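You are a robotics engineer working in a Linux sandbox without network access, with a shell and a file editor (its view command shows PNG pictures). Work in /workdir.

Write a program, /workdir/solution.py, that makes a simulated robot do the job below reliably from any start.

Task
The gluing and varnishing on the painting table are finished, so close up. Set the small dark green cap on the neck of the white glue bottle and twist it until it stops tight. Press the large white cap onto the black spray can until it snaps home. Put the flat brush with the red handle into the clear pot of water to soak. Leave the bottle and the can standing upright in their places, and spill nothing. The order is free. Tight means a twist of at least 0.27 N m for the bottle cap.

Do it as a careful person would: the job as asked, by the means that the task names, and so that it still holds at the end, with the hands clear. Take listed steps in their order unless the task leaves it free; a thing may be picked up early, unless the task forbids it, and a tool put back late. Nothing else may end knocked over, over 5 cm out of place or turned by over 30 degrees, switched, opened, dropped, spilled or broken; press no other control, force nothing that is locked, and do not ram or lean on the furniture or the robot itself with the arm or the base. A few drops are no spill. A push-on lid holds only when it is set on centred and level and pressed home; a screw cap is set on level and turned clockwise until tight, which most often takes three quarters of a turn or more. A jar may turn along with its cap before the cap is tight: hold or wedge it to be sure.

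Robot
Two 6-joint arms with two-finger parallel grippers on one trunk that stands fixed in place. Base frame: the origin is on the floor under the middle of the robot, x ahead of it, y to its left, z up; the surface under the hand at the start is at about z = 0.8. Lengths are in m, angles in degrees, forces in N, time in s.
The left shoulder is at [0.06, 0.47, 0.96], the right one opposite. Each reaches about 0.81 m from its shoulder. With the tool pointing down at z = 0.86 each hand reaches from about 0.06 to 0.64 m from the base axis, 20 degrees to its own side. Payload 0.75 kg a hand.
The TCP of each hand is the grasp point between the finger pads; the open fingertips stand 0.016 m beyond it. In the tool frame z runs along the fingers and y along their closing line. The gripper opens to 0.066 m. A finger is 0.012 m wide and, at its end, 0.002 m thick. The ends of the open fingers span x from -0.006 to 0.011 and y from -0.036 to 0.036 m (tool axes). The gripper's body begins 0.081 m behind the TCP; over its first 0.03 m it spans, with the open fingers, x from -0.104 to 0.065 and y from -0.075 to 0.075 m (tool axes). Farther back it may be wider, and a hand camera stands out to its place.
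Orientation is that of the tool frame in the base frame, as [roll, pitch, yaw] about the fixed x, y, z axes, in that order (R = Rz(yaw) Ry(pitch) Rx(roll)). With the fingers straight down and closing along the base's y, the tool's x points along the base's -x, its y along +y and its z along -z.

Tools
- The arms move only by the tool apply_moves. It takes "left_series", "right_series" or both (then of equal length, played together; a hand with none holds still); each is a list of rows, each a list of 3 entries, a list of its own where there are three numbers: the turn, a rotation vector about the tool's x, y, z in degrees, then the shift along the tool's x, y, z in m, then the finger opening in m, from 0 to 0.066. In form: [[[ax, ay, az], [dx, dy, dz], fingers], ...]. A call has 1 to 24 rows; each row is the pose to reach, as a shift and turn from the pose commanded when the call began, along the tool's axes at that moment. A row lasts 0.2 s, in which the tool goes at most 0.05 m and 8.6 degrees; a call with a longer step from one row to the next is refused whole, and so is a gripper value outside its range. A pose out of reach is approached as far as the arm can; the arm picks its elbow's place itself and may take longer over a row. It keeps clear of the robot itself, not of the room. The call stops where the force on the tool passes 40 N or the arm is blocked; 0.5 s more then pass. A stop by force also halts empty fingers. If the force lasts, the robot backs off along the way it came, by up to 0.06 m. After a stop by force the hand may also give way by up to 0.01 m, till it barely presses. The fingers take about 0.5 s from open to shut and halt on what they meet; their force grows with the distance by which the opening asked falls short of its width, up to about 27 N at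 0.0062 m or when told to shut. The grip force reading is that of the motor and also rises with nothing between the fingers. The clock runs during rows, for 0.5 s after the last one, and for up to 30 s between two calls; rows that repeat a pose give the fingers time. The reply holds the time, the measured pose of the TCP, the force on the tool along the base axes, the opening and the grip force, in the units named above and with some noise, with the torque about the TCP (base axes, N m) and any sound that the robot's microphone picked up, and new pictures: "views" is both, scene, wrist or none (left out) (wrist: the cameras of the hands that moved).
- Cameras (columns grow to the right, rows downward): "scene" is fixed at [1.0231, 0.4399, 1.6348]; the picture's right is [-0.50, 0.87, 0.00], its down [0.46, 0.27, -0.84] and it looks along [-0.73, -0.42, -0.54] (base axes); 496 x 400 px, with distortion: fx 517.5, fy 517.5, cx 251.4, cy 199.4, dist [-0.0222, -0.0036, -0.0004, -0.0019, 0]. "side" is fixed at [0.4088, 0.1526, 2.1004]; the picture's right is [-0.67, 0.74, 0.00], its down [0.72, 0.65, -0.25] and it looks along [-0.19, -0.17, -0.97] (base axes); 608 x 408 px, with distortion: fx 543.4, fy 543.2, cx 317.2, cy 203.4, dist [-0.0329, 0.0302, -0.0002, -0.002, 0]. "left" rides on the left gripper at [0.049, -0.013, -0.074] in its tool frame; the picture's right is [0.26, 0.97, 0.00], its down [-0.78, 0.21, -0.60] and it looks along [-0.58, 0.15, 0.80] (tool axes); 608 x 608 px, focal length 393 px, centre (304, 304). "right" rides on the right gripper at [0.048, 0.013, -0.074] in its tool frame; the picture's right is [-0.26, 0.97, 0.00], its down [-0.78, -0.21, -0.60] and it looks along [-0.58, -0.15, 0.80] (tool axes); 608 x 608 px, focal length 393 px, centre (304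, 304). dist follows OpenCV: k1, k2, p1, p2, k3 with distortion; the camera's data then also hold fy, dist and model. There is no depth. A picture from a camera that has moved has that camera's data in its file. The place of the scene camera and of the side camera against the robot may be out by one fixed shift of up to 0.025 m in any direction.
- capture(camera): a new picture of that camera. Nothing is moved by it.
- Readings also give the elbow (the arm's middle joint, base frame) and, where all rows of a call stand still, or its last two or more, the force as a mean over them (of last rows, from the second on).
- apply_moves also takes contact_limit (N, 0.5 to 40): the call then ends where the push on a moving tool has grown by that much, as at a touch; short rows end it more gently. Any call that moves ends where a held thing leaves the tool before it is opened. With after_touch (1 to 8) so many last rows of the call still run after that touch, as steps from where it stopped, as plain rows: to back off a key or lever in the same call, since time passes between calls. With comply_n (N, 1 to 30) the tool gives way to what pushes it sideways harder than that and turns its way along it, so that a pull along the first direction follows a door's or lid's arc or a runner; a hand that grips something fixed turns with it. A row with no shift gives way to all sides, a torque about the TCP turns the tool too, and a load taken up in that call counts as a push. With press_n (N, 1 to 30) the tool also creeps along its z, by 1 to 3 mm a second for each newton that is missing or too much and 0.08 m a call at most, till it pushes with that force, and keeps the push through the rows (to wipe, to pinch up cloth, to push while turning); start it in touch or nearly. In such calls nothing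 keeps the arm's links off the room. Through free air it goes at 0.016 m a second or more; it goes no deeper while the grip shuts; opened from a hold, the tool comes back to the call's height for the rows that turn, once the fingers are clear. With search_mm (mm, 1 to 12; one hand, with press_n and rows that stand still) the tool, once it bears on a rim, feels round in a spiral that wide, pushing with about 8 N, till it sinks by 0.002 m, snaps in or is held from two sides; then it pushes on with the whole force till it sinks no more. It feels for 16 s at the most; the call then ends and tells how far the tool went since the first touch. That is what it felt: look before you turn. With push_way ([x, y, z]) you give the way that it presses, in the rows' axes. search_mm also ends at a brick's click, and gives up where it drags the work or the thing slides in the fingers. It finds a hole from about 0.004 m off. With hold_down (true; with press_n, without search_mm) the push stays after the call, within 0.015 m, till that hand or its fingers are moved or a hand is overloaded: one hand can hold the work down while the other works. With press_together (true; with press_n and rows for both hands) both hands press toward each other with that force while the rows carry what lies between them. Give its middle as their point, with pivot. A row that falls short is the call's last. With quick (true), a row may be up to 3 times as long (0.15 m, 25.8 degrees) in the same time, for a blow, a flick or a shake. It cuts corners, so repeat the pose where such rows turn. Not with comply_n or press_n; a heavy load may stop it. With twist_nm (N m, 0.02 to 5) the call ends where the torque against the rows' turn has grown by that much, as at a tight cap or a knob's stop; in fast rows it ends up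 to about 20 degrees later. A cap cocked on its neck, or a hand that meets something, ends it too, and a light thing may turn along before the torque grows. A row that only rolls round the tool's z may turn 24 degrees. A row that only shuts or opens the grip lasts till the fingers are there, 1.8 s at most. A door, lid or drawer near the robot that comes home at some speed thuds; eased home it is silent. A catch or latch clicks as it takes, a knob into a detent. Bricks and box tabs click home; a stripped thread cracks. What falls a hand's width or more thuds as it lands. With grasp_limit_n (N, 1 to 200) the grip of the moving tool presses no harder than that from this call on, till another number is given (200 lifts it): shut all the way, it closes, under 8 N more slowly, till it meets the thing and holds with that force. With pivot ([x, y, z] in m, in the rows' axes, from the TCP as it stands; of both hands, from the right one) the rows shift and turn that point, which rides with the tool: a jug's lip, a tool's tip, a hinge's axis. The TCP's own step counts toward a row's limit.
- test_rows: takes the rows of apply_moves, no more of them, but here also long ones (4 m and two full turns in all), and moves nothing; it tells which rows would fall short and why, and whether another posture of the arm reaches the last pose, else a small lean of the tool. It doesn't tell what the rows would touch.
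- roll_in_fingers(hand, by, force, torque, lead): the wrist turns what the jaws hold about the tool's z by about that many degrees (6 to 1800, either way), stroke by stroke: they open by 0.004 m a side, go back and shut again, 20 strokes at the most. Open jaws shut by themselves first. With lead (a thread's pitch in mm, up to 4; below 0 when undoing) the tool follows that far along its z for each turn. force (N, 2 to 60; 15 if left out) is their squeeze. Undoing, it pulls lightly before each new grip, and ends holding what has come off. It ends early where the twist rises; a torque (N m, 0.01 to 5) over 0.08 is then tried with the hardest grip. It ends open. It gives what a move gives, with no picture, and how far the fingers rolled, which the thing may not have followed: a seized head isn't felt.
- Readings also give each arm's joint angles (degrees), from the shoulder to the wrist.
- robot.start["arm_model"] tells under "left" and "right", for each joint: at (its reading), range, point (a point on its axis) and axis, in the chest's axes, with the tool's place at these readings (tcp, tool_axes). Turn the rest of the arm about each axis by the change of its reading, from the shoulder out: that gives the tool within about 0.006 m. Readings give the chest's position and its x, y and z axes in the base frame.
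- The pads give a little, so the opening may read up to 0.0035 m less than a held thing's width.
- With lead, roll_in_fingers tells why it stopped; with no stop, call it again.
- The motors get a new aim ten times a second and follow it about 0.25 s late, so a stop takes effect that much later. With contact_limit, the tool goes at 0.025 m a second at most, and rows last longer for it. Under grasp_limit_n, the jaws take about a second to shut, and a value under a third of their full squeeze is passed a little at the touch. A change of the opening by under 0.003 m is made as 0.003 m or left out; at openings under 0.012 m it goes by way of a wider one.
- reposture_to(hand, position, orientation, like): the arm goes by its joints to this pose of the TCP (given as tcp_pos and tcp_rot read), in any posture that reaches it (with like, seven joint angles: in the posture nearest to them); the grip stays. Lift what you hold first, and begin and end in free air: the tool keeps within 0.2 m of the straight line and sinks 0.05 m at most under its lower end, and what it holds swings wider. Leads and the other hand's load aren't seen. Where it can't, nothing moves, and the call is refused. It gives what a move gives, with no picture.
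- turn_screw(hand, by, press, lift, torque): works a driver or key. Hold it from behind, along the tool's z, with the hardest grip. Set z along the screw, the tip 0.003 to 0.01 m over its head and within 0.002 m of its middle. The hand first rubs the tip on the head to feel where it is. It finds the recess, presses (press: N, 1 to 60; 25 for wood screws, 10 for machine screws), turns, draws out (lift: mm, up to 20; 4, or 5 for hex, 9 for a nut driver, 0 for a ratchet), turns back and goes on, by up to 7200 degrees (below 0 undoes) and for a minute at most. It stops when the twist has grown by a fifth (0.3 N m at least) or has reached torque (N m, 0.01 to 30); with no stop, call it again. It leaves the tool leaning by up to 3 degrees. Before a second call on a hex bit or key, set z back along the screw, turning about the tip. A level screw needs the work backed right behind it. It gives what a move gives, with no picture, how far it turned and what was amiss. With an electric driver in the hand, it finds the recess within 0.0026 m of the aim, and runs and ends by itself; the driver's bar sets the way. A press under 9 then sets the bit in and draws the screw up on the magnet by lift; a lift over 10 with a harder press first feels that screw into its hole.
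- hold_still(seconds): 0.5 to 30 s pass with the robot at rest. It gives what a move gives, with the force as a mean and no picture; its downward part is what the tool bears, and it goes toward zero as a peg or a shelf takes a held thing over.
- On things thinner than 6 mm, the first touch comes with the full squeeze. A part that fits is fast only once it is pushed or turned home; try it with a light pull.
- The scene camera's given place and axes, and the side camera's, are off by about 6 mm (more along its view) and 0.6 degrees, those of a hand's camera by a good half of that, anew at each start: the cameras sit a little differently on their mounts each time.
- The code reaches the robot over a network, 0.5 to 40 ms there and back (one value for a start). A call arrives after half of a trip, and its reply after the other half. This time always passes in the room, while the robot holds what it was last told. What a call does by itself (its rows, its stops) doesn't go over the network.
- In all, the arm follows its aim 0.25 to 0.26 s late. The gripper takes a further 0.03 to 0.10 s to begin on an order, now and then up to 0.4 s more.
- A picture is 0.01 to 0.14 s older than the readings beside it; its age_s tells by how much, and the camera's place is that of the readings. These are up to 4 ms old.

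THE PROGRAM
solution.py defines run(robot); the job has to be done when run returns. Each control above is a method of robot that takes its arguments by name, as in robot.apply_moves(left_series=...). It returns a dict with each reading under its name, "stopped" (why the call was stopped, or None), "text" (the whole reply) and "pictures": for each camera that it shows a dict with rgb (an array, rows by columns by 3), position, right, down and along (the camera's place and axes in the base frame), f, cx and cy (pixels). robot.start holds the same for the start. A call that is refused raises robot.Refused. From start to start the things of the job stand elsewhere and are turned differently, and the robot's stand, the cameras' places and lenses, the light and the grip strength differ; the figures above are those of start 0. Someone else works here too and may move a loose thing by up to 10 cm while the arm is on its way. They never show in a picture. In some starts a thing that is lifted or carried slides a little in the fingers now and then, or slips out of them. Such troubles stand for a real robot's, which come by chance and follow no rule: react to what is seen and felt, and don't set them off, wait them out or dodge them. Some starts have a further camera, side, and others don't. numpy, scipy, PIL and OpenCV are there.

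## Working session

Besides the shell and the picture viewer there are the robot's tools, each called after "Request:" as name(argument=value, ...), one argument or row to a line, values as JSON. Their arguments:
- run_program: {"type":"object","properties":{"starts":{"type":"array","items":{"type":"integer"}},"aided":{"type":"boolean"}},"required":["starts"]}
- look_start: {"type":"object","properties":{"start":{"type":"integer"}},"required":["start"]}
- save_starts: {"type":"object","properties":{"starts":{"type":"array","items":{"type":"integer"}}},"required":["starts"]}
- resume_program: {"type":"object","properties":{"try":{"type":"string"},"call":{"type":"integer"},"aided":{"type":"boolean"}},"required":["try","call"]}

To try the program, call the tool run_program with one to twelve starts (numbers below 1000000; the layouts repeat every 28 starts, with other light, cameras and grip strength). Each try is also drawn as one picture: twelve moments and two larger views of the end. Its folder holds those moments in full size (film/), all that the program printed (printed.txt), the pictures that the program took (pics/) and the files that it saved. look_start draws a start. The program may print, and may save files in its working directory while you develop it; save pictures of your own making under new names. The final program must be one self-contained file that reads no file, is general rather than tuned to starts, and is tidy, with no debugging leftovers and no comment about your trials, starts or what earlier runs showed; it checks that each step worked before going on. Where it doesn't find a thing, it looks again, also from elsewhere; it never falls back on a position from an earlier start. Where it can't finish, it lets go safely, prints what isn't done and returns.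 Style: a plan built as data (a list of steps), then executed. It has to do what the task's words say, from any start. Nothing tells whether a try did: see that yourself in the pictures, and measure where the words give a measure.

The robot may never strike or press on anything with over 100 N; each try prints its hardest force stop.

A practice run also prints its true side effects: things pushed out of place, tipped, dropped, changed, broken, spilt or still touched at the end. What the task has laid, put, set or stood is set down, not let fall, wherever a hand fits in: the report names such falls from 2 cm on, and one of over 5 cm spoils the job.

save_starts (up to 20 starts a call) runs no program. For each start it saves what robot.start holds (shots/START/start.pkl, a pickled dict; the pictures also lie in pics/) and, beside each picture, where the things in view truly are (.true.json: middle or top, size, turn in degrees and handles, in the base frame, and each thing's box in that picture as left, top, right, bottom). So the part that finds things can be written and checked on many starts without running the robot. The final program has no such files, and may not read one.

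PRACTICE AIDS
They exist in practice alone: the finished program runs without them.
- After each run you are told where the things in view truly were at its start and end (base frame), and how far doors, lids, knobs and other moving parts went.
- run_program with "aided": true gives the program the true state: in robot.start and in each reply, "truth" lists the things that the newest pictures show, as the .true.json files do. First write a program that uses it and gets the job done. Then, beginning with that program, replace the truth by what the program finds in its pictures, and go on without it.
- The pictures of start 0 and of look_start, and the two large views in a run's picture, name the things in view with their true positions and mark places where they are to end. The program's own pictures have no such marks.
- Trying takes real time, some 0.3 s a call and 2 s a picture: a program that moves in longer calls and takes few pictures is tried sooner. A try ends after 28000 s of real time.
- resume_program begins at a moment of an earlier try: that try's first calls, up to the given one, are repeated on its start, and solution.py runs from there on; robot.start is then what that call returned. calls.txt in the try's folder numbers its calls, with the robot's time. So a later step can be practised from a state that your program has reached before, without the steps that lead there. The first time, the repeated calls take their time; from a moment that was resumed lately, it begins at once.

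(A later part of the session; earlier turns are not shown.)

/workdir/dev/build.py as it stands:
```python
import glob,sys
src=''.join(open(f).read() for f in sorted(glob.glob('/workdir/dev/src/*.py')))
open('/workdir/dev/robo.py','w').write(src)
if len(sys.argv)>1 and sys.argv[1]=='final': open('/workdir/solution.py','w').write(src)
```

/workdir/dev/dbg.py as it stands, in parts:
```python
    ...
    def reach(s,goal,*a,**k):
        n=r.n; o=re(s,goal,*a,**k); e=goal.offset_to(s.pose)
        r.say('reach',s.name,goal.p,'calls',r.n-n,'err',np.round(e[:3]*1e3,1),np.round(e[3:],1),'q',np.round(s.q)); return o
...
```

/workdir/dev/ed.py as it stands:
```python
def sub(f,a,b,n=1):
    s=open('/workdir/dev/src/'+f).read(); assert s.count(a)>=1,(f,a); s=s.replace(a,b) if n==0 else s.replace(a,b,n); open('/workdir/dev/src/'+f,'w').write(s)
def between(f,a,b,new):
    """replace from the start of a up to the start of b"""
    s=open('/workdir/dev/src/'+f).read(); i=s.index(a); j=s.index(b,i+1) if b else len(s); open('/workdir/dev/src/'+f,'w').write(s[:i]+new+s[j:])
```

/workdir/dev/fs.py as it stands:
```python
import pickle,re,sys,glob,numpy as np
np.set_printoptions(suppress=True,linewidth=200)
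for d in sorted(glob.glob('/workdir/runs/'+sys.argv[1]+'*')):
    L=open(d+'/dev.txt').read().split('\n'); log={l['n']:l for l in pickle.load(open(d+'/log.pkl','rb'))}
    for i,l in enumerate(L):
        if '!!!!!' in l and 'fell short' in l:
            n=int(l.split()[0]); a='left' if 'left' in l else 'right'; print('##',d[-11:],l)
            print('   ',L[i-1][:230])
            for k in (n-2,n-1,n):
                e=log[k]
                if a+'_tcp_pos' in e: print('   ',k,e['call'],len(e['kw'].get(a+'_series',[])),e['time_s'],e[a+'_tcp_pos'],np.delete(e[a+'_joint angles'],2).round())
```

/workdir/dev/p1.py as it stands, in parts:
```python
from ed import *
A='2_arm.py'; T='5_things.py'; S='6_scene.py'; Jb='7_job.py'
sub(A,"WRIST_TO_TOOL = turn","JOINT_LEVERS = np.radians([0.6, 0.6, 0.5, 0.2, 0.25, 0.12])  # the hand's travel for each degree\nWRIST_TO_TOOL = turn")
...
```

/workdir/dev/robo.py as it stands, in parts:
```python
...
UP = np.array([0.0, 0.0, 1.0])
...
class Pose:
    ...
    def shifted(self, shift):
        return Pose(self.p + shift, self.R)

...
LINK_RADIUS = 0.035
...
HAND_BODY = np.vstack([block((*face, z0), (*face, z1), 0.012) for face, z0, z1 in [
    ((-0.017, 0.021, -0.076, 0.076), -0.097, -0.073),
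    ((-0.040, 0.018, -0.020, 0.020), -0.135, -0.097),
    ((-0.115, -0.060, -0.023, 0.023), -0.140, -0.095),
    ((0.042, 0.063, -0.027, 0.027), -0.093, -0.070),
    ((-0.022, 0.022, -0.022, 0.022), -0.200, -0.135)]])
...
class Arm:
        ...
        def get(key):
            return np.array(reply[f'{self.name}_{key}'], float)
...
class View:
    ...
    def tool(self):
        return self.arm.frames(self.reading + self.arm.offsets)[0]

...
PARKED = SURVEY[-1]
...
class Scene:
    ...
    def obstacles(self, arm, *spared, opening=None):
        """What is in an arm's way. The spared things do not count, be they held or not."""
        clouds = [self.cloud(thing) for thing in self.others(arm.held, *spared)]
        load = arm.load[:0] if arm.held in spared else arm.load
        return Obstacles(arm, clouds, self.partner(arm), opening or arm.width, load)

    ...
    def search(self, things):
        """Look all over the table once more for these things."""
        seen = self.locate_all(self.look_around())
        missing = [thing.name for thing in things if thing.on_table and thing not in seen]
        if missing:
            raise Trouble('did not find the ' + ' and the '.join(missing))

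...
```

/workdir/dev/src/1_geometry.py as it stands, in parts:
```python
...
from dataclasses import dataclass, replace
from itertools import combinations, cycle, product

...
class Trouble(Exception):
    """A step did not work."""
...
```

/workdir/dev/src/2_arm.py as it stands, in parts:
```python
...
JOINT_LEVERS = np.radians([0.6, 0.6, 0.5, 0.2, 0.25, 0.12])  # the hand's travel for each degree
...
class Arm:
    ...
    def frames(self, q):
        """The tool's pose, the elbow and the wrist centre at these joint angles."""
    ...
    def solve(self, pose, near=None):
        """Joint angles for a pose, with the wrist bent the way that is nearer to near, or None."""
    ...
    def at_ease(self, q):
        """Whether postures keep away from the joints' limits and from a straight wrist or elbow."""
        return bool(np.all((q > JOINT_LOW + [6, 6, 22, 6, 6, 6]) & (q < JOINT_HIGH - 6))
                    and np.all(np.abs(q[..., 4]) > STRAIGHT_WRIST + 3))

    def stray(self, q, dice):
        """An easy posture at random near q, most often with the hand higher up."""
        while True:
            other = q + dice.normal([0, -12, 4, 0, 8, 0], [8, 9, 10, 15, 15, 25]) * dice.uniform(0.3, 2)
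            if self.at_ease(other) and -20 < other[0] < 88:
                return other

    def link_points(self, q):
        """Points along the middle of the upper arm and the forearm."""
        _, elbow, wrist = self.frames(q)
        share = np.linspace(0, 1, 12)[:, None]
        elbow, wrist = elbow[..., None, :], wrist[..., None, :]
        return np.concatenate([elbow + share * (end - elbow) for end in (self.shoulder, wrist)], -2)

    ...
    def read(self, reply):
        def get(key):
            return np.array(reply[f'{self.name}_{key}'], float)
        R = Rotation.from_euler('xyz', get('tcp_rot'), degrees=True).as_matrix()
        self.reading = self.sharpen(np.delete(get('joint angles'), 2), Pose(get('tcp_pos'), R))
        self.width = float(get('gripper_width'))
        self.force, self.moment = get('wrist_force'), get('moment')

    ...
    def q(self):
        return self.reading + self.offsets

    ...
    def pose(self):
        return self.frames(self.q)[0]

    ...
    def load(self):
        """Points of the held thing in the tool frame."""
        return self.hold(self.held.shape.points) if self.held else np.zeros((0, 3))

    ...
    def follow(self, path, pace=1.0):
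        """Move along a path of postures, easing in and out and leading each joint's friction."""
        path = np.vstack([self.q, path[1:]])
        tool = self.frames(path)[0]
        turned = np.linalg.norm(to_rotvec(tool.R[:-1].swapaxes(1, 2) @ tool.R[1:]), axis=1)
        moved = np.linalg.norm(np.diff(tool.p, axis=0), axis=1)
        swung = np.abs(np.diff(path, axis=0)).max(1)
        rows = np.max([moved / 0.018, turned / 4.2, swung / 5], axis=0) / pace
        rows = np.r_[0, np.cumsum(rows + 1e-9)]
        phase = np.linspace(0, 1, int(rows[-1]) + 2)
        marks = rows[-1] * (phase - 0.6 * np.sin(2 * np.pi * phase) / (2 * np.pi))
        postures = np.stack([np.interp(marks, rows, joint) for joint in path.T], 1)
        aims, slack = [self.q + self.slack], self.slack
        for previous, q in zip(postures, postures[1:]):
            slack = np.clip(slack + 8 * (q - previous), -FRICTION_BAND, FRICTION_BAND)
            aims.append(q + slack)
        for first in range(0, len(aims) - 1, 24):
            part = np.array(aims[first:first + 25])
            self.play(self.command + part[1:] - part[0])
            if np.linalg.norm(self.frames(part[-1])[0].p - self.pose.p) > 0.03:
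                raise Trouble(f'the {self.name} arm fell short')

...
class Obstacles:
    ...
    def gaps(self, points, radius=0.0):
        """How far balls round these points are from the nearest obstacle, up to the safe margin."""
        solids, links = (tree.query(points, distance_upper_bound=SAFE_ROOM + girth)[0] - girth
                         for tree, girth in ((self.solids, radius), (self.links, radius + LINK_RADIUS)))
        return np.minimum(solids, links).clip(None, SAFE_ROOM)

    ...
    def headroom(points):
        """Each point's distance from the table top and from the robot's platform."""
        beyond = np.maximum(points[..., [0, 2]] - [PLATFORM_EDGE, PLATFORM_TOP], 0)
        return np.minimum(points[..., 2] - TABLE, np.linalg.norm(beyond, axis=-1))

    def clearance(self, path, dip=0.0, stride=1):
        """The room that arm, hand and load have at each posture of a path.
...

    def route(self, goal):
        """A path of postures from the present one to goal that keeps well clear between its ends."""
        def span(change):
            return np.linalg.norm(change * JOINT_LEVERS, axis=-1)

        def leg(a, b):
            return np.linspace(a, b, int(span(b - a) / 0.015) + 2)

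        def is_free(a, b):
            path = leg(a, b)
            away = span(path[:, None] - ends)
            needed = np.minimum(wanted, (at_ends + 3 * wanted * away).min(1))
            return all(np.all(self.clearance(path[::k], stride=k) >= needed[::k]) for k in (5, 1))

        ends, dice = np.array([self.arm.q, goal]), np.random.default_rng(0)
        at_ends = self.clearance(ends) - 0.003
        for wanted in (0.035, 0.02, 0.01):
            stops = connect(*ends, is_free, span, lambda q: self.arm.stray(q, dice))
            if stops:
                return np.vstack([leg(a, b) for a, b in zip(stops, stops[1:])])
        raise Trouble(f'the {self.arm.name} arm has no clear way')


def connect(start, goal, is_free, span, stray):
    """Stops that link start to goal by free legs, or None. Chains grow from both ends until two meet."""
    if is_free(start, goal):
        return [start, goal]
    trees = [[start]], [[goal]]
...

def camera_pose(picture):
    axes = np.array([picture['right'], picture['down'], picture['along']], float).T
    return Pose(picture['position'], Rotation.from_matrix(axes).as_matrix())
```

```bash
cd /workdir/dev; cat kin.py; cat rep.py; timeout 200 python rep.py 033 | cut -c1-260 | head -90
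```

```text
"""kinematic dry run of the whole job with perfect motion and sight"""
from dbg import *
from plan_test import fake
import sys,robo
np.set_printoptions(precision=3,suppress=True,linewidth=220)
def play(s,commands,**o):
    s.reading=np.array(commands[-1]); s.command=s.reading.copy(); s.trace+=list(commands); return None
def follow(s,path,pace=1,**o): return play(s,list(path))
def jaws(s,o,**k): s.opening=o; s.width=o if o else s.thing.shape.width_at(s.thing.pose.inverse()@s.pose)
Arm.play=play; Arm.reposture=lambda s,q:(play(s,[q]),Arm.notes.append('X'+s.name[0])); Arm.follow=follow; Arm.jaws=jaws; Arm.trace=[]
def press(s,f,*a,**k):
    s.reports='snap'
    s.moment=np.array([0,0,.6])
    if f==2 and s.held: s.slide(s.pose.shifted(-UP*(.008 if s.held.name=='can cap' else .012)))
Arm.press=press
Scene.snap=lambda s,a:None; Scene.spot=lambda s,t,v,*a,**k:True; Scene.unhidden=lambda s,v,t:type('V',(),{'trace':lambda *a:[[]]})(); Brush.has_colour=lambda *a:True; Scene.check_hold=lambda s,a,v:None; Scene.presence=lambda s,t,v,sh:.9 if sh is not t.shape else .8; robo.track=lambda sh,fr,sp,v,off:(fr@off,.9)
co=Scene.close_on
def close_on(s,arm,thing,plan,opening):
    arm.thing=thing; co(s,arm,thing,plan,opening); s.notes.append('%s:%s t%d w%.0f r%.0f'%(thing.name,arm.name[0],angle_between(arm.pose.axis,-UP),arm.width*1e3,s.obstacles(arm,thing,opening=opening).clearance([arm.q],.03)[0]*1e3))
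Scene.close_on=close_on
vt=Scene.vantage
def vantage(s,arm,thing,move):
    q=vt(s,arm,thing,move); P=arm.frames(q)[0]
    mask=View(arm,s.robot.start['pictures'][arm.name]); mask.cover_fingers(arm.width); mask.cover(arm.load,mask.tool)
    top=thing.pose(np.vstack([p for p,_ in thing.shape.marks if p[0,2]>thing.shape.height-.045]))
    sh=mask.look_up(mask.free,mask.project(P.inverse()(top),mask.tool)).mean(); d=np.linalg.norm(P.p-move.poses[0].p); an=angle_between(P.axis,move.poses[0].axis)
    if sh<.9 or d>.13 or an>30: s.notes.append('V(%s %.2f %.2f %d)'%(thing.name,sh,d,an))
    return q
Scene.vantage=vantage
STEPS=['take_can_cap','press_can_cap','park','take_brush','dip_brush','park','bring_bottle','take_bottle_cap','set_bottle_cap','hold_bottle','screw_bottle_cap','release_bottle','return_bottle','park']
def dry(s,jit=0,verbose=False):
    J=fake(s) or (s+28<40 and fake(s+28))
    if s==14:
        J=fake(0); K=pickle.load(open('/workdir/runs/029_start42/ck_033.pkl','rb'))[0]
        for n,t in J.things.items(): t.pose=K.things[n].pose.shifted([.006,.001,0])
    if not J: return
    J.table_edge=J.bottle_cap.pose.p[0]-.096; J.notes=Arm.notes=[]; p=J.bottle.pose.p.copy(); out=[]; pb=J.brush.pose.p.copy()
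    for a in J.arms: a.command=a.reading.copy()
    t0=time.time()
    for st in STEPS:
        t=time.time()
        try: getattr(J,st)()
        except Trouble as e:
            out.append('!! %s: %s'%(st,e)); break
        if time.time()-t>4: out.append('%s %.0fs'%(st,time.time()-t))
        if st=='take_brush': out.append('brush %s dip %.0f'%((J.brush.pose.p-pb)[:2],1e3*J.plan_dip(J.bearer(J.brush),J.bearer(J.brush).hold).room))
        if st=='bring_bottle': out.append('shift %s'%(J.bottle.pose.p-p)[:2])
    print(s,'%.0fs'%(time.time()-t0),*out,*(J.notes if verbose else []),sep=' | ',flush=True)
if __name__=='__main__':
    for s in map(int,sys.argv[1:]): dry(s,verbose=True)
"""short report of dev runs"""
import sys,glob,re
for d in sorted(sum([glob.glob('/workdir/runs/'+a+'*') for a in sys.argv[1:]],[])):
    print('#####',d.split('/')[-1]); L=open(d+'/dev.txt').read().split('\n')
    for l in L:
        m=re.search(r'sup (\S+)',l); p=re.search(r'presence .* (0\.\d+|1\.0) \(',l)
        if any(k in l for k in('!!!!!','REFUSED','Traceback','Error','END','False',' >> ','make_safe')) and 'heard: snap' not in l or (m and float(m[1])<(.45 if 'LOCATE' in l else .55)) or (p and 'capped' in l and float(p[1])<.6): print(l[:200])
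    print(open(d+'/printed.txt').read().strip()[-600:])
##### 033_start47
 49    >> apply_moves ["right hand out of reach, approached as far as the arm can: row 9 (row 9: the arm would meet the robot's body; short by 0.012 m and 3.0 degrees)"]
 49 !!!!! Trouble('the right arm fell short')
 49 ===== make_safe 114.8
 81    >> apply_moves ['heard: thud, thud, thud']
 91 LOCATE can 14 True sup 0.44 p [0.3878, -0.2156, 0.7992] moved [0.4, -0.2, 0.2] err [0.8, 5.4]
 91 LOCATE can cap 14 False sup 0.13 p [0.2808, -0.2999, 0.8986] moved [-1.4, -1.0, 0.2] err [15.8, -24.9]
 91 ===== make_safe 211.1
127 LOCATE can cap 14 False sup 0.1 p [0.2866, -0.2959, 0.8984] moved [4.4, 3.1, -0.1] err [21.6, -20.9]
127 ===== make_safe 289.8
136 locate brush 1 False sup 0.26 p [0.3045, -0.0604, 0.8004] moved [-9.6, 1.8, -0.1] err [-34.5, 68.6]
136 !!!!! Trouble('the brush is not where it should be')
136 ===== make_safe 316.0
170 LOCATE can cap 14 False sup 0.1 p [0.2826, -0.296, 0.9] moved [0.4, 2.9, 1.5] err [17.6, -21.0]
174 locate brush 1 True sup 0.53 p [0.3399, -0.1253, 0.8015] moved [0.6, -2.5, 1.6] err [0.9, 3.7]
406 END 741.9 grip 31.6 31.6
Trouble while trying to press the white cap onto the spray can: the right arm fell short.
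Trouble while trying to press the white cap onto the spray can: did not find the can cap.
Trouble while trying to press the white cap onto the spray can: did not find the can cap.
Trouble while trying to put the brush into the pot: the brush is not where it should be.
Not done: press the white cap onto the spray can.
##### 033_start61
 51    >> apply_moves ["right hand out of reach, approached as far as the arm can: row 17 (row 17: the arm would meet the robot's body; short by 0.021 m and 2.0 degrees)"]
 51 !!!!! Trouble('the right arm fell short')
 51 ===== make_safe 114.0
 52    >> apply_moves ["right hand out of reach, approached as far as the arm can: row 3 (row 3: the arm would meet the robot's body; short by 0.004 m and 2.0 degrees)"]
 53    >> apply_moves ["right hand out of reach, approached as far as the arm can: row 18 (row 18: the arm would meet the robot's body; short by 0.0 m and 0.0 degrees)"]
 54    >> apply_moves ["right hand out of reach, approached as far as the arm can: row 1 (row 1: the arm would meet the robot's body; short by 0.0 m and 0.0 degrees)"]
 55 !!!!! Trouble('the right arm has no clear way')
 55 ===== make_safe 121.3
 56 !!!!! Trouble('the right arm has no clear way')
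 56 ===== make_safe 128.2
 57 !!!!! Trouble('the right arm has no clear way')
 57 !!!!! Trouble('the right arm has no clear way')
 57 ===== make_safe 136.3
 58 !!!!! Trouble('the right arm has no clear way')
 58 !!!!! Trouble('the right arm has no clear way')
 58 ===== make_safe 144.0
 59 !!!!! Trouble('the right arm has no clear way')
 59 !!!!! Trouble('the right arm has no clear way')
 59 ===== make_safe 151.9
 60 !!!!! Trouble('the right arm has no clear way')
 92 !!!!! Trouble('the right arm has no clear way')
 92 ===== make_safe 205.4
 95 !!!!! Trouble('the right arm has no clear way')
 95 ===== make_safe 220.4
 96 !!!!! Trouble('the right arm has no clear way')
 96 ===== make_safe 229.2
 97 !!!!! Trouble('the right arm has no clear way')
 97 !!!!! Trouble('the right arm has no clear way')
 97 ===== make_safe 238.4
 98 !!!!! Trouble('the right arm has no clear way')
 98 !!!!! Trouble('the right arm has no clear way')
 98 ===== make_safe 248.3
 99 !!!!! Trouble('the right arm has no clear way')
 99 !!!!! Trouble('the right arm has no clear way')
 99 ===== make_safe 256.4
100 !!!!! Trouble('the right arm has no clear way')
162 !!!!! Trouble('the right arm has no clear way')
162 ===== make_safe 366.9
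164 !!!!! Trouble('the right arm has no clear way')
164 ===== make_safe 385.7
165 !!!!! Trouble('the right arm has no clear way')
165 ===== make_safe 395.5
166 !!!!! Trouble('the right arm has no clear way')
166 !!!!! Trouble('the bottle cannot be carried by a loose cap')
166 ===== make_safe 404.9
167 !!!!! Trouble('the right arm has no clear way')
167 ===== make_safe 410.3
168 !!!!! Trouble('the right arm has no clear way')
168 ===== make_safe 419.6
169 !!!!! Trouble('the right arm has no clear way')
169 !!!!! Trouble('the right arm has no clear way')
169 ===== make_safe 429.0
170 !!!!! Trouble('the right arm has no clear way')
170 !!!!! Trouble('the right arm has no clear way')
170 ===== make_safe 437.8
171 !!!!! Trouble('the right arm has no clear way')
171 !!!!! Trouble('the right arm has no clear way')
171 ===== make_safe 446.5
172 !!!!! Trouble('the right arm has no clear way')
172 END 455.7 grip 29.5 27.2
 to take the hands clear: the right arm has no clear way.
Trouble while backing off: the right arm has no clear way.
Trouble while trying to take the hands clear: the right arm has no clear way.
Trouble while backing off: the right arm has no clear way.
Trouble while trying to take the hands clear: the right arm has no clear way.
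Trouble while backing off: the right arm has no clear way.
Not done: press the white cap onto the spray can; take the hands clear; put the brush into the pot; take the hands clear; twist the green cap tight; put the glue bottle back in its place; take the hands clear.
##### 033_start64
```

```bash
cd /workdir/dev; cat > t7.py <<'E'
from dbg import *
import glob,re
np.set_printoptions(suppress=True,linewidth=200,precision=3)
for d in sorted(glob.glob('/workdir/runs/033*')):
    log=pickle.load(open(d+'/log.pkl','rb')); J=pickle.load(open(sorted(glob.glob(d+'/ck_*'))[0],'rb'))[0]
    for l in log:
        t=l.get('text','')
        m=re.search(r'(left|right) hand out of reach.*',t)
        if m:
            a=getattr(J,m[1]); a.read(l); P,e,w=a.frames(a.reading)
            print(d[-7:],l['n'],m[0][55:170]); print('     q',a.reading.round(),'tcp',P.p,'wrist',w,'elbow',e)
E
timeout 200 python t7.py; python fs.py 033 | cut -c1-200
```

```text
start47 49 an: row 9 (row 9: the arm would meet the robot's body; short by 0.012 m and 3.0 degrees)
     q [ 44. -79. 138. -10. 100. -87.] tcp [ 0.117 -0.464  1.046] wrist [ 0.04  -0.489  1.229] elbow [-0.145 -0.666  1.074]
start61 51 an: row 17 (row 17: the arm would meet the robot's body; short by 0.021 m and 2.0 degrees)
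     q [ 71. -85. 100.  12.  97. -12.] tcp [ 0.01  -0.491  1.265] wrist [-0.011 -0.676  1.336] elbow [-0.036 -0.747  1.046]
start61 52 an: row 3 (row 3: the arm would meet the robot's body; short by 0.004 m and 2.0 degrees)
     q [ 70. -86. 100.  11.  96. -14.] tcp [ 0.01  -0.495  1.262] wrist [-0.016 -0.681  1.33 ] elbow [-0.041 -0.748  1.039]
start61 53 an: row 18 (row 18: the arm would meet the robot's body; short by 0.0 m and 0.0 degrees)
     q [ 70. -89. 103.  11.  96. -15.] tcp [ 0.01  -0.495  1.25 ] wrist [-0.017 -0.681  1.319] elbow [-0.042 -0.75   1.028]
start61 54 an: row 1 (row 1: the arm would meet the robot's body; short by 0.0 m and 0.0 degrees)
     q [ 70. -89. 103.  11.  96. -15.] tcp [ 0.01  -0.495  1.25 ] wrist [-0.017 -0.681  1.318] elbow [-0.042 -0.75   1.028]
start64 218 an: row 18 (row 18: the arm would meet the robot's body; short by 0.014 m and 1.0 degrees)
     q [ 44. -68. 145. -10. 104.  36.] tcp [ 0.106 -0.472  1.   ] wrist [ 0.085 -0.446  1.197] elbow [-0.126 -0.648  1.126]
start64 257 an: row 18 (row 18: the arm would meet the robot's body; short by 0.012 m and 1.0 degrees)
     q [ 49. -68. 147. -11. 103.  41.] tcp [ 0.11  -0.47   0.991] wrist [ 0.085 -0.442  1.187] elbow [-0.109 -0.662  1.127]
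start64 291 an: row 19 (row 19: the arm would meet the robot's body; short by 0.015 m and 2.0 degrees)
     q [ 30. -77. 140.  11. 109.  21.] tcp [ 0.052 -0.432  1.025] wrist [ 0.05  -0.476  1.22 ] elbow [-0.181 -0.611  1.085]
start67 161 an: row 11 (row 11: the arm can't take that pose from this posture; short by 0.01 m and 6.0 degrees)
     q [ 38. -78. 149.  15.  76. -91.] tcp [ 0.115 -0.364  1.019] wrist [ 0.062 -0.469  1.18 ] elbow [-0.162 -0.642  1.081]
start67 259 an: row 24 (row 24: the arm would meet the robot's body; short by 0.031 m and 6.0 degrees)
     q [ 42. -68. 156.  47.  94.  32.] tcp [-0.009 -0.338  1.002] wrist [ 0.092 -0.441  1.139] elbow [-0.131 -0.641  1.127]
start70 312 an: row 3 (row 3: the arm can't take that pose from this posture; short by 0.008 m and 5.0 degrees)
     q [ 22. -74. 140.  26.  79. -68.] tcp [ 0.131 -0.349  1.078] wrist [ 0.064 -0.469  1.223] elbow [-0.192 -0.57   1.102]
start78 192 an: row 23 (row 23: joint 5 at its end (1 is at the shoulder); short by 0.027 m and 4.0 degrees)
     q [ 40. -79. 150.  44. 117.  46.] tcp [-0.053 -0.405  1.021] wrist [ 0.06  -0.47   1.172] elbow [-0.158 -0.652  1.074]
start80 309 n: row 1 (row 1: the arm can't take that pose from this posture; short by 0.0 m and 5.0 degrees)
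     q [  45.   11.   94.    1.   72. -106.] tcp [0.35  0.17  0.967] wrist [0.345 0.182 1.166] elbow [0.141 0.388 1.243]
## 033_start47  49 !!!!! Trouble('the right arm fell short')
     49    >> apply_moves ["right hand out of reach, approached as far as the arm can: row 9 (row 9: the arm would meet the robot's body; short by 0.012 m and 3.0 degrees)"]
    48 apply_moves 24 112.5 [0.2633, -0.3621, 1.0631] [ 24. -45. 131.   4.  64. -54.]
    49 apply_moves 24 114.8 [0.1165, -0.4641, 1.0464] [ 44. -79. 138. -10. 100. -87.]
## 033_start61  51 !!!!! Trouble('the right arm fell short')
     51    >> apply_moves ["right hand out of reach, approached as far as the arm can: row 17 (row 17: the arm would meet the robot's body; short by 0.021 m and 2.0 degrees)"]
    50 apply_moves 24 110.1 [0.2957, -0.2417, 1.1348] [ 36. -27. 109.  15.  64. -29.]
    51 apply_moves 24 114.0 [0.0101, -0.4906, 1.2646] [ 71. -85.  99.  12.  97. -12.]
## 033_start64 218 !!!!! Trouble('the right arm fell short')
    218    >> apply_moves ["right hand out of reach, approached as far as the arm can: row 18 (row 18: the arm would meet the robot's body; short by 0.014 m and 1.0 degrees)"]
    217 apply_moves 3 411.5 [0.276, -0.3493, 1.1491] [ 30. -20.  93.  -1. 105.  47.]
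    218 apply_moves 24 416.1 [0.1061, -0.472, 1.0004] [ 44. -68. 145. -10. 104.  36.]
## 033_start64 257 !!!!! Trouble('the right arm fell short')
    257    >> apply_moves ["right hand out of reach, approached as far as the arm can: row 18 (row 18: the arm would meet the robot's body; short by 0.012 m and 1.0 degrees)"]
    256 apply_moves 5 492.6 [0.2743, -0.349, 1.1497] [ 30. -20.  93.  -1. 105.  47.]
    257 apply_moves 24 502.3 [0.1096, -0.4697, 0.9911] [ 49. -68. 146. -11. 103.  41.]
## 033_start64 291 !!!!! Trouble('the right arm fell short')
    291    >> apply_moves ["right hand out of reach, approached as far as the arm can: row 19 (row 19: the arm would meet the robot's body; short by 0.015 m and 2.0 degrees)"]
    289 apply_moves 13 568.1 [0.2738, -0.3469, 1.1459] [ 30. -20.  94.  -0. 104.  48.]
    291 apply_moves 24 576.9 [0.0524, -0.4319, 1.025] [ 30. -77. 140.  11. 109.  21.]
## 033_start67 161 !!!!! Trouble('the right arm fell short')
    161    >> apply_moves ["right hand out of reach, approached as far as the arm can: row 11 (row 11: the arm can't take that pose from this posture; short by 0.01 m and 6.0 degrees)"]
    159 apply_moves 3 279.3 [0.2799, -0.3389, 1.1565] [ 29. -19.  91.   2. 104.  47.]
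    160 apply_moves 24 285.7 [0.1669, -0.3551, 1.1029] [ 41. -52. 123.   5.  87. -22.]
    161 apply_moves 24 288.6 [0.1152, -0.3642, 1.0189] [ 38. -78. 149.  15.  76. -91.]
## 033_start67 259 !!!!! Trouble('the right arm fell short')
    259    >> apply_moves ["right hand out of reach, approached as far as the arm can: row 24 (row 24: the arm would meet the robot's body; short by 0.031 m and 6.0 degrees)"]
    257 apply_moves 14 457.7 [0.2927, 0.0125, 1.06] [ 70.   4. 112.  66. -16. -17.]
    258 reposture_to 0 459.0 [0.247, -0.0546, 1.075] [ 62. -12. 122.  58.  11.  -2.]
    259 apply_moves 24 464.3 [-0.0094, -0.3382, 1.0018] [ 42. -68. 156.  46.  94.  32.]
## 033_start70 138 !!!!! Trouble('the left arm fell short')
    137 jaws left 0.048 -> 0.0475 at [0.2513, -0.1095, 0.8198]
    136 apply_moves 2 263.8 [0.2472, -0.114, 0.8223] [ 69.  48.  62.  13.  50. -39.]
    137 apply_moves 3 265.1 [0.2528, -0.1132, 0.8219] [ 68.  49.  62.  13.  49. -39.]
    138 apply_moves 8 267.3 [0.2419, -0.1098, 0.8423] [ 69.  47.  62.  12.  54. -38.]
## 033_start70 312 !!!!! Trouble('the right arm fell short')
    312    >> apply_moves ["right hand out of reach, approached as far as the arm can: row 3 (row 3: the arm can't take that pose from this posture; short by 0.008 m and 5.0 degrees)"]
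    310 apply_moves 3 552.0 [0.268, -0.3393, 1.1639] [ 29. -22.  92.   4. 104.  40.]
    311 apply_moves 24 559.2 [0.1433, -0.3492, 1.0976] [ 30. -66. 133.  19.  79. -47.]
    312 apply_moves 24 560.4 [0.1306, -0.3488, 1.0781] [ 22. -74. 140.  26.  79. -68.]
## 033_start78 192 !!!!! Trouble('the right arm fell short')
    192    >> apply_moves ['right hand out of reach, approached as far as the arm can: row 23 (row 23: joint 5 at its end (1 is at the shoulder); short by 0.027 m and 4.0 degrees)']
    190 apply_moves 0 337.4 [0.262, -0.3463, 1.1647] [ 27. -22.  92.   6. 107.  45.]
    192 apply_moves 24 343.6 [-0.0531, -0.4049, 1.0212] [ 40. -79. 150.  44. 117.  46.]
## 033_start78 194 !!!!! Trouble('the right arm fell short')
    192 ===== make_safe 343.6
    192 apply_moves 24 343.6 [-0.0531, -0.4049, 1.0212] [ 40. -79. 150.  44. 117.  46.]
    193 apply_moves 0 347.8 [-0.0541, -0.4054, 1.0207] [ 40. -79. 150.  44. 118.  46.]
    194 apply_moves 20 352.3 [0.2515, -0.3177, 1.1578] [ 34. -20.  92.   6. 106.  50.]
```

```bash
cd /workdir/dev; cp -r src src_old4; cat > p2.py <<'E'
from ed import *
between('2_arm.py','    def stray(self','    def link_points','''    def stopovers(self, start, goal):
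        """Easy postures in front of the robot, round the way between two others and mostly higher up."""
        dice, count = np.random.default_rng(0), 250
        share, scale = dice.uniform([-0.3, 0.1], [1.3, 1.8], (count, 2)).T[..., None]
        scatter = dice.normal([0, -12, 2, 0, 8, 0], [8, 9, 10, 15, 15, 25], (count, 6))
        return [q for q in start + share.clip(0, 1) * (goal - start) + scale * scatter
                if self.at_ease(q) and q[1] > -40 and q[2] < 125 and self.frames(q)[0].p[0] > 0.2]

''')
between('2_arm.py','    def route(self','def camera_pose','''    def route(self, goal):
        """A short path of postures from the present one to goal that keeps well clear between its ends."""
        def span(change):
            return np.linalg.norm(change * JOINT_LEVERS, axis=-1)

        def leg(i, j):
            return np.linspace(stops[i], stops[j], int(lengths[i, j] / 0.015) + 2)

        @cache
        def is_free(i, j, wanted):
            path = leg(i, j)
            needed = np.minimum(wanted, (at_ends + 3 * wanted * span(path[:, None] - stops[:2])).min(1))
            return all(np.all(self.clearance(path[::k], stride=k) >= needed[::k]) for k in (5, 1))

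        stops = np.array([self.arm.q, goal, *self.arm.stopovers(self.arm.q, goal)])
        lengths, at_ends = span(stops[:, None] - stops), self.clearance(stops[:2]) - 0.003
        totals = lengths[0, :, None] + lengths + lengths[1]
        detours = np.transpose(np.unravel_index(totals.argsort(None), totals.shape)).tolist()
        for wanted in (0.035, 0.02, 0.01):
            open_ended = ((i, j) for i, j in detours if is_free(0, i, wanted) and is_free(j, 1, wanted))
            for i, j in islice(open_ended, 150):
                if is_free(i, j, wanted):
                    return np.vstack([leg(0, i), leg(i, j), leg(j, 1)])
        raise Trouble(f'the {self.arm.name} arm has no clear way')


''')
sub('1_geometry.py','from itertools import combinations, cycle, product','from functools import cache\nfrom itertools import combinations, cycle, islice, product')
sub('2_arm.py','self.pose.p) > 0.03:','self.pose.p) > 0.045:')
E
python p2.py; python build.py; python --version; cat > t8.py <<'E'
from dbg import *
import glob,sys
np.set_printoptions(suppress=True,linewidth=200,precision=3)
span=lambda p:np.linalg.norm(np.diff(p,axis=0)*JOINT_LEVERS,axis=1).sum()
for f in sorted(glob.glob('/workdir/runs/029*/ck_*')+glob.glob('/workdir/runs/033*/ck_*')):
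    J=pickle.load(open(f,'rb'))[0]
    for a in J.arms:
        if np.abs(a.q-PARKED).max()<10: continue
        t=time.time(); ob=J.obstacles(a)
        try: p=ob.route(PARKED)
        except Trouble as e: print(f[-22:],a.name,'FAIL',a.q.round(),ob.clearance([a.q]),round(time.time()-t,1)); continue
        t=time.time()-t; d=span(p[[0,-1]]); c=ob.clearance(p)
        if span(p)>1.5*d or t>2: print(f[-22:],a.name,'len %.2f/%.2f t %.1f'%(span(p),d,t),'c0 %.3f min %.3f'%(c[0],c.min()),'q2min',p[:,1].min().round(),'q3max',p[:,2].max().round())
E
OMP_NUM_THREADS=1 timeout 550 python t8.py
```

```text
Python 3.13.15
029_start19/ck_149.pkl right FAIL [  54.   16.  116. -123.   35.  138.] [0.002] 4.9
029_start33/ck_224.pkl right FAIL [ 72.  58.  63.  77. -55. -57.] [0.001] 6.4
029_start33/ck_260.pkl right FAIL [ 72.  58.  63.  77. -55. -57.] [0.001] 5.9
029_start33/ck_265.pkl right FAIL [ 78.  51.  77.  77. -61. -50.] [0.028] 5.6
029_start38/ck_061.pkl right len 0.69/0.66 t 5.1 c0 0.001 min 0.001 q2min -20.0 q3max 125.0
029_start38/ck_192.pkl right FAIL [ 58.  33. 122. -15. -57.   7.] [0.002] 5.3
029_start38/ck_238.pkl right FAIL [ 58.  33. 122. -15. -57.   7.] [0.001] 3.7
029_start38/ck_243.pkl right len 1.09/1.01 t 2.4 c0 0.024 min 0.010 q2min -20.0 q3max 136.0
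029_start42/ck_234.pkl right FAIL [ 72.  57.  68.  67. -47. -50.] [0.001] 5.7
029_start42/ck_271.pkl right FAIL [ 72.  57.  68.  67. -47. -50.] [0.001] 4.4
029_start42/ck_276.pkl right FAIL [ 78.  48.  84.  66. -55. -43.] [0.021] 4.5
029_start50/ck_285.pkl right FAIL [ 81.  49.  82.  71. -58. -46.] [0.001] 5.9
029_start50/ck_319.pkl right FAIL [ 81.  49.  82.  71. -58. -46.] [0.002] 6.0
029_start50/ck_324.pkl right FAIL [ 88.  44.  93.  74. -65. -42.] [0.01] 3.9
029_start52/ck_322.pkl right FAIL [ 75.  58.  64.  57. -39. -46.] [0.001] 3.8
029_start52/ck_353.pkl right FAIL [ 75.  58.  64.  57. -39. -46.] [0.] 3.5
033_start47/ck_332.pkl right FAIL [ 61.  37. 112.  -0. -51.  -0.] [0.001] 5.8
033_start47/ck_366.pkl right FAIL [ 61.  37. 112.  -0. -51.  -0.] [0.001] 5.5
033_start47/ck_373.pkl right len 1.08/1.00 t 7.6 c0 0.024 min 0.010 q2min -20.0 q3max 128.0
033_start61/ck_055.pkl right FAIL [ 71. -88. 103.   8.  94. -20.] [0.001] 0.6
033_start61/ck_056.pkl right FAIL [ 71. -88. 103.   8.  94. -20.] [0.001] 0.5
033_start61/ck_057.pkl right FAIL [ 71. -89. 103.   8.  94. -20.] [0.001] 0.5
033_start61/ck_058.pkl right FAIL [ 71. -89. 103.   8.  94. -20.] [0.001] 0.4
033_start61/ck_059.pkl right FAIL [ 71. -89. 103.   8.  94. -20.] [0.001] 0.4
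033_start61/ck_060.pkl right FAIL [ 71. -89. 103.   8.  94. -20.] [0.001] 0.5
033_start61/ck_092.pkl right FAIL [ 71. -89. 103.   8.  94. -20.] [0.001] 0.4
033_start61/ck_095.pkl right FAIL [ 71. -89. 103.   8.  94. -20.] [0.001] 0.5
033_start61/ck_096.pkl right FAIL [ 71. -89. 103.   8.  94. -20.] [0.001] 0.4
033_start61/ck_097.pkl right FAIL [ 71. -89. 103.   8.  94. -20.] [0.001] 0.4
033_start61/ck_098.pkl right FAIL [ 71. -89. 103.   8.  94. -20.] [0.001] 0.4
033_start61/ck_099.pkl right FAIL [ 71. -89. 103.   8.  94. -20.] [0.001] 0.4
033_start61/ck_100.pkl right FAIL [ 71. -89. 103.   8.  94. -20.] [0.001] 0.6
033_start61/ck_128.pkl right FAIL [ 71. -89. 103.   8.  94. -20.] [0.001] 0.6
033_start61/ck_144.pkl right FAIL [ 71. -89. 103.   8.  94. -20.] [0.001] 0.6
033_start61/ck_162.pkl right FAIL [ 71. -89. 103.   8.  94. -20.] [0.001] 0.6
033_start61/ck_164.pkl right FAIL [ 71. -89. 103.   8.  94. -20.] [0.001] 0.7
033_start61/ck_165.pkl right FAIL [ 71. -89. 103.   8.  94. -20.] [0.001] 0.7
033_start61/ck_166.pkl right FAIL [ 71. -89. 103.   8.  94. -20.] [0.001] 0.7
033_start61/ck_167.pkl right FAIL [ 71. -89. 103.   8.  94. -20.] [0.001] 0.6
033_start61/ck_168.pkl right FAIL [ 71. -89. 103.   8.  94. -20.] [0.001] 0.5
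033_start61/ck_169.pkl right FAIL [ 71. -89. 103.   8.  94. -20.] [0.001] 0.5
033_start61/ck_170.pkl right FAIL [ 71. -89. 103.   8.  94. -20.] [0.001] 0.5
033_start61/ck_171.pkl right FAIL [ 71. -89. 103.   8.  94. -20.] [0.001] 0.5
033_start64/ck_096.pkl right len 0.82/0.78 t 2.1 c0 0.039 min 0.014 q2min -20.0 q3max 95.0
033_start64/ck_156.pkl left len 1.01/1.00 t 6.1 c0 0.001 min 0.001 q2min -20.0 q3max 92.0
033_start66/ck_050.pkl right FAIL [ 50.   5. 134. -78.  19. 101.] [0.008] 4.0
033_start66/ck_310.pkl right FAIL [ 76.  49.  83.  36. -40. -26.] [0.001] 4.6
033_start66/ck_343.pkl right FAIL [ 76.  49.  83.  36. -40. -26.] [0.001] 4.2
033_start67/ck_215.pkl right len 1.23/1.21 t 6.8 c0 0.001 min 0.001 q2min -20.0 q3max 92.0
033_start67/ck_249.pkl right FAIL [ 74.  57.  64.  69. -46. -53.] [0.001] 4.6
033_start67/ck_256.pkl right len 1.16/1.16 t 5.3 c0 0.029 min 0.011 q2min -20.0 q3max 92.0
033_start69/ck_180.pkl right FAIL [ 58.  39. 108.  -1. -48.   0.] [0.001] 5.8
033_start69/ck_217.pkl right FAIL [ 58.  39. 108.  -1. -48.   0.] [0.001] 5.7
033_start70/ck_198.pkl right FAIL [ 63.  19. 104.  -1.  57. -17.] [0.023] 2.9
033_start70/ck_362.pkl right len 1.36/1.19 t 3.3 c0 0.001 min 0.001 q2min -20.0 q3max 92.0
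033_start70/ck_401.pkl right FAIL [ 72.  56.  69.  66. -48. -49.] [0.001] 4.9
033_start70/ck_410.pkl right FAIL [ 78.  47.  86.  66. -55. -43.] [0.032] 4.0
033_start74/ck_279.pkl right len 1.10/1.10 t 3.2 c0 0.001 min 0.000 q2min -20.0 q3max 92.0
033_start74/ck_311.pkl right len 1.11/1.10 t 4.0 c0 0.001 min 0.001 q2min -20.0 q3max 92.0
033_start77/ck_193.pkl right FAIL [ 67.  47.  88.   0. -38.   0.] [0.] 4.3
033_start77/ck_229.pkl right FAIL [ 67.  47.  88.   0. -38.   0.] [0.] 4.3
033_start77/ck_235.pkl right FAIL [ 67.  38. 107.   1. -47.  -1.] [0.027] 4.5
033_start78/ck_237.pkl right len 1.15/1.11 t 4.3 c0 0.000 min 0.000 q2min -20.0 q3max 94.0
033_start78/ck_270.pkl right FAIL [ 78.  45.  94.  47. -50. -29.] [0.001] 4.1
033_start78/ck_279.pkl right len 1.13/1.12 t 4.0 c0 0.011 min 0.011 q2min -20.0 q3max 109.0
033_start80/ck_276.pkl right FAIL [ 74.  58.  65.  59. -39. -47.] [0.001] 3.3
033_start80/ck_308.pkl right FAIL [ 74.  58.  65.  59. -39. -47.] [0.001] 3.7
033_start82/ck_295.pkl right FAIL [ 72.  42. 100.  32. -47. -19.] [0.001] 3.7
033_start82/ck_329.pkl right FAIL [ 72.  42. 100.  32. -47. -19.] [0.001] 3.9
```

```bash
cd /workdir/dev; cat > t9.py <<'E'
from dbg import *
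np.set_printoptions(suppress=True,linewidth=200,precision=3)
span=lambda p:np.linalg.norm(np.diff(p,axis=0)*JOINT_LEVERS,axis=1).sum()
def diag(ob,q):
    a=ob.arm; tool,links=a.frames([q])[0],a.link_points([q]); body,ends=tool(HAND_BODY),tool(ob.ends)
    return np.round([1e3*r.min() for r in (ob.gaps(body),ob.gaps(ends),ob.gaps(links,LINK_RADIUS),ob.headroom(body),ob.headroom(ends),ob.headroom(links)-LINK_RADIUS)])
def go(J,a):
    t=time.time(); ob=J.obstacles(a)
    try: p=ob.route(PARKED); c=ob.clearance(p); return 'len %.2f/%.2f t %.1f min %.3f'%(span(p),span(p[[0,-1]]),time.time()-t,c.min())
    except Trouble: return 'FAIL'
for f in '029_start33/ck_265 029_start42/ck_276 029_start50/ck_324 033_start70/ck_198 033_start70/ck_410 033_start77/ck_235 033_start66/ck_050 029_start38/ck_243 033_start47/ck_373 033_start67/ck_256 033_start78/ck_279'.split():
    J=pickle.load(open(f'/workdir/runs/{f}.pkl','rb'))[0]; a=J.right
    print(f,a.q.round(),'left',J.left.q.round(),diag(J.obstacles(a),a.q),'held',a.held and a.held.name)
    print('   left first:',go(J,J.left)); J.left.reading=PARKED-J.left.offsets; print('   right then:',go(J,a))
E
OMP_NUM_THREADS=1 timeout 550 python t9.py
```

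```text
029_start33/ck_265 [ 78.  51.  77.  77. -61. -50.] left [  46.   28.   63.   -1.   88. -114.] [50. 28. 50. 34. 72. 55.] held None
   left first: len 0.68/0.68 t 0.1 min 0.011
   right then: len 1.27/1.21 t 3.2 min 0.028
029_start42/ck_276 [ 78.  48.  84.  66. -55. -43.] left [  46.   22.   75.   -0.   83. -115.] [21. 27. 50. 29. 63. 51.] held None
   left first: len 0.60/0.60 t 0.1 min 0.008
   right then: len 1.22/1.16 t 3.5 min 0.021
029_start50/ck_324 [ 88.  44.  93.  74. -65. -42.] left [  55.   15.   83.    0.   82. -115.] [50. 27. 50. 10. 48. 56.] held None
   left first: len 0.58/0.58 t 0.1 min 0.014
   right then: len 1.25/1.21 t 2.5 min 0.010
033_start70/ck_198 [ 63.  19. 104.  -1.  57. -17.] left [ 30. -20.  92.  -0. 106.  45.] [ 23.  41.  45. 103.  40. 100.] held brush
   left first: len 0.00/0.00 t 0.0 min 0.050
   right then: FAIL
033_start70/ck_410 [ 78.  47.  86.  66. -55. -43.] left [  46.   23.   69.   -0.   86. -112.] [38. 32. 50. 35. 66. 56.] held None
   left first: len 0.62/0.62 t 0.1 min 0.023
   right then: len 1.22/1.15 t 2.3 min 0.032
033_start77/ck_235 [ 67.  38. 107.   1. -47.  -1.] left [  51.   11.   88.    0.   79. -112.] [34. 27. 50. 37. 55. 58.] held None
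   left first: len 0.52/0.52 t 0.1 min 0.027
   right then: FAIL
033_start66/ck_050 [ 50.   5. 134. -78.  19. 101.] left [ 30. -20.  91.   1. 107.  47.] [ 43.   8.  50.  85.  30. 100.] held can cap
   left first: len 0.01/0.01 t 0.0 min 0.050
   right then: FAIL
029_start38/ck_243 [ 55.  26. 136. -18. -65.   6.] left [ 63.  36.  50.  -0.  94. 102.] [50. 24. 50. 33. 52. 61.] held None
   left first: len 0.78/0.78 t 0.1 min 0.016
   right then: len 1.09/1.01 t 4.9 min 0.010
033_start47/ck_373 [ 61.  29. 128.   0. -60.  -1.] left [  58.   33.   53.    0.   91. -147.] [50. 24. 50. 34. 55. 56.] held None
   left first: len 0.82/0.82 t 0.1 min 0.027
   right then: len 1.18/1.00 t 8.0 min 0.022
033_start67/ck_256 [ 79.  48.  83.  66. -53. -45.] left [  45.   16.   79.    1.   83. -111.] [48. 29. 50. 33. 65. 63.] held None
   left first: len 0.54/0.54 t 0.1 min 0.031
   right then: len 1.22/1.16 t 3.0 min 0.029
033_start78/ck_279 [ 84.  37. 109.  49. -57. -26.] left [  57.   14.   83.    0.   83. -112.] [50. 38. 50. 11. 49. 56.] held None
   left first: len 0.57/0.57 t 0.1 min 0.025
   right then: len 1.15/1.12 t 1.4 min 0.011
```

```bash
cd /workdir/dev; cat > t10.py <<'E'
from dbg import *
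np.set_printoptions(suppress=True,linewidth=200,precision=3)
def diag(ob,q):
    a=ob.arm; tool,links=a.frames([q])[0],a.link_points([q]); body,ends=tool(HAND_BODY),tool(ob.ends)
    return np.round([1e3*r.min() for r in (ob.gaps(body),ob.gaps(ends),ob.gaps(links,LINK_RADIUS),ob.headroom(body),ob.headroom(ends),ob.headroom(links)-LINK_RADIUS)])
for f in '033_start70/ck_198 033_start77/ck_235 033_start66/ck_050'.split():
    J=pickle.load(open(f'/workdir/runs/{f}.pkl','rb'))[0]; a=J.right; J.left.reading=PARKED-J.left.offsets; ob=J.obstacles(a)
    print(f,a.q.round(),a.pose.p,a.pose.axis,{k:t.pose.p[:2].round(3).tolist() for k,t in J.things.items()})
    print('stopovers',len(a.stopovers(a.q,PARKED)))
    for s in (0,.02,.05,.1,.15,.2,.3): 
        q=a.solve(a.pose.shifted(s*UP),a.q); print('  up',s,q is not None and (q.round(),diag(ob,q)))
    for s in (0.05,.1,.2,.3,.5): print('  line',s,diag(ob,a.q+(PARKED-a.q)*s))
E
OMP_NUM_THREADS=1 timeout 550 python t10.py
```

```text
033_start70/ck_198 [ 63.  19. 104.  -1.  57. -17.] [ 0.245 -0.11   0.856] [ 0.005 -0.008 -1.   ] {'bottle': [0.408, 0.066], 'bottle cap': [0.285, 0.127], 'can': [0.309, -0.205], 'pot': [0.383, -0.042], 'brush': [0.254, -0.063]}
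stopovers 167
  up 0 (array([ 63.,  19., 104.,  -1.,  57., -17.]), array([ 23.,  41.,  45., 103.,  40., 100.]))
  up 0.02 (array([ 63.,  17., 103.,  -1.,  60., -17.]), array([ 23.,  41.,  50., 122.,  53., 100.]))
  up 0.05 (array([ 63.,  15., 101.,  -1.,  65., -17.]), array([ 23.,  41.,  50., 152.,  76., 100.]))
  up 0.1 (array([ 63.,  11.,  95.,  -0.,  74., -18.]), array([ 24.,  41.,  50., 202., 122., 100.]))
  up 0.15 (array([ 63.,   9.,  88.,  -0.,  83., -18.]), array([ 41.,  44.,  50., 252., 170., 100.]))
  up 0.2 (array([ 63.,   9.,  79.,  -0.,  92., -18.]), array([ 50.,  50.,  50., 302., 219., 100.]))
  up 0.3 (array([ 63.,  14.,  53.,  -1., 114., -18.]), array([ 50.,  50.,  50., 402., 318., 100.]))
  line 0.05 [ 16.  30.  43. 120.  57. 100.]
  line 0.1 [  9.  18.  42. 137.  74. 100.]
  line 0.2 [  2.   2.  50. 170. 106. 100.]
  line 0.3 [  1.   1.  50. 204. 137. 100.]
  line 0.5 [ 47.   1.  50. 267. 196. 100.]
033_start77/ck_235 [ 67.  38. 107.   1. -47.  -1.] [0.296 0.086 0.891] [ 0.399  0.909 -0.124] {'bottle': [0.321, 0.14], 'can': [0.394, -0.046], 'pot': [0.435, 0.118], 'brush': [0.449, 0.103]}
stopovers 167
  up 0 (array([ 67.,  38., 107.,   1., -47.,  -1.]), array([34., 27., 50., 37., 55., 58.]))
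  up 0.02 (array([ 67.,  35., 107.,   1., -45.,  -1.]), array([34., 29., 50., 50., 74., 78.]))
  up 0.05 (array([ 67.,  31., 107.,   1., -41.,  -1.]), array([ 34.,  39.,  50.,  74., 104., 100.]))
  up 0.1 (array([ 67.,  24., 106.,   2., -33.,  -1.]), array([ 34.,  45.,  50., 121., 153., 100.]))
  up 0.15 (array([ 67.,  18., 104.,   2., -25.,  -2.]), array([ 34.,  46.,  50., 168., 203., 100.]))
  up 0.2 (array([ 67.,  14., 100.,   3., -17.,  -3.]), array([ 50.,  50.,  50., 217., 252., 100.]))
  up 0.3 (array([ 67.,   9.,  87., -39.,   2.,  39.]), array([ 50.,  50.,  50., 315., 352., 100.]))
  line 0.05 [17. 16. 50. 51. 77. 84.]
  line 0.1 [  1.  11.  50.  65.  96. 100.]
  line 0.2 [  1.   1.  50.  97. 113. 100.]
  line 0.3 [  1.   1.  50. 132. 132. 100.]
  line 0.5 [ 36.   1.  50. 211. 180. 100.]
033_start66/ck_050 [ 50.   5. 134. -78.  19. 101.] [ 0.361 -0.208  0.873] [ 0.606  0.229 -0.762] {'bottle': [0.457, 0.198], 'bottle cap': [0.338, 0.228], 'can': [0.447, -0.191], 'can cap': [0.356, -0.21], 'pot': [0.381, 0.084], 'brush': [0.272, -0.119]}
stopovers 120
  up 0 (array([ 50.,   5., 134., -78.,  19., 101.]), array([ 43.,   8.,  50.,  85.,  30., 100.]))
  up 0.02 (array([ 50.,   2., 133., -67.,  20.,  89.]), array([ 50.,   8.,  50., 105.,  50., 100.]))
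  up 0.05 (array([ 50.,  -2., 131., -53.,  24.,  74.]), array([ 50.,   8.,  50., 130.,  80., 100.]))
  up 0.1 (array([ 50.,  -8., 126., -38.,  31.,  57.]), array([ 50.,   8.,  50., 175., 130., 100.]))
  up 0.15 (array([ 50., -12., 120., -30.,  40.,  47.]), array([ 50.,   8.,  50., 221., 180., 100.]))
  up 0.2 (array([ 50., -14., 112., -25.,  49.,  41.]), array([ 50.,  33.,  50., 269., 230., 100.]))
  up 0.3 (array([ 50., -14.,  92., -20.,  66.,  32.]), array([ 50.,  50.,  50., 367., 330., 100.]))
  line 0.05 [ 48.   2.  50. 100.  49. 100.]
  line 0.1 [ 48.   1.  50. 115.  66. 100.]
  line 0.2 [ 47.   2.  50. 147. 100. 100.]
  line 0.3 [ 46.  14.  50. 178. 131. 100.]
  line 0.5 [ 50.  50.  50. 241. 181. 100.]
```

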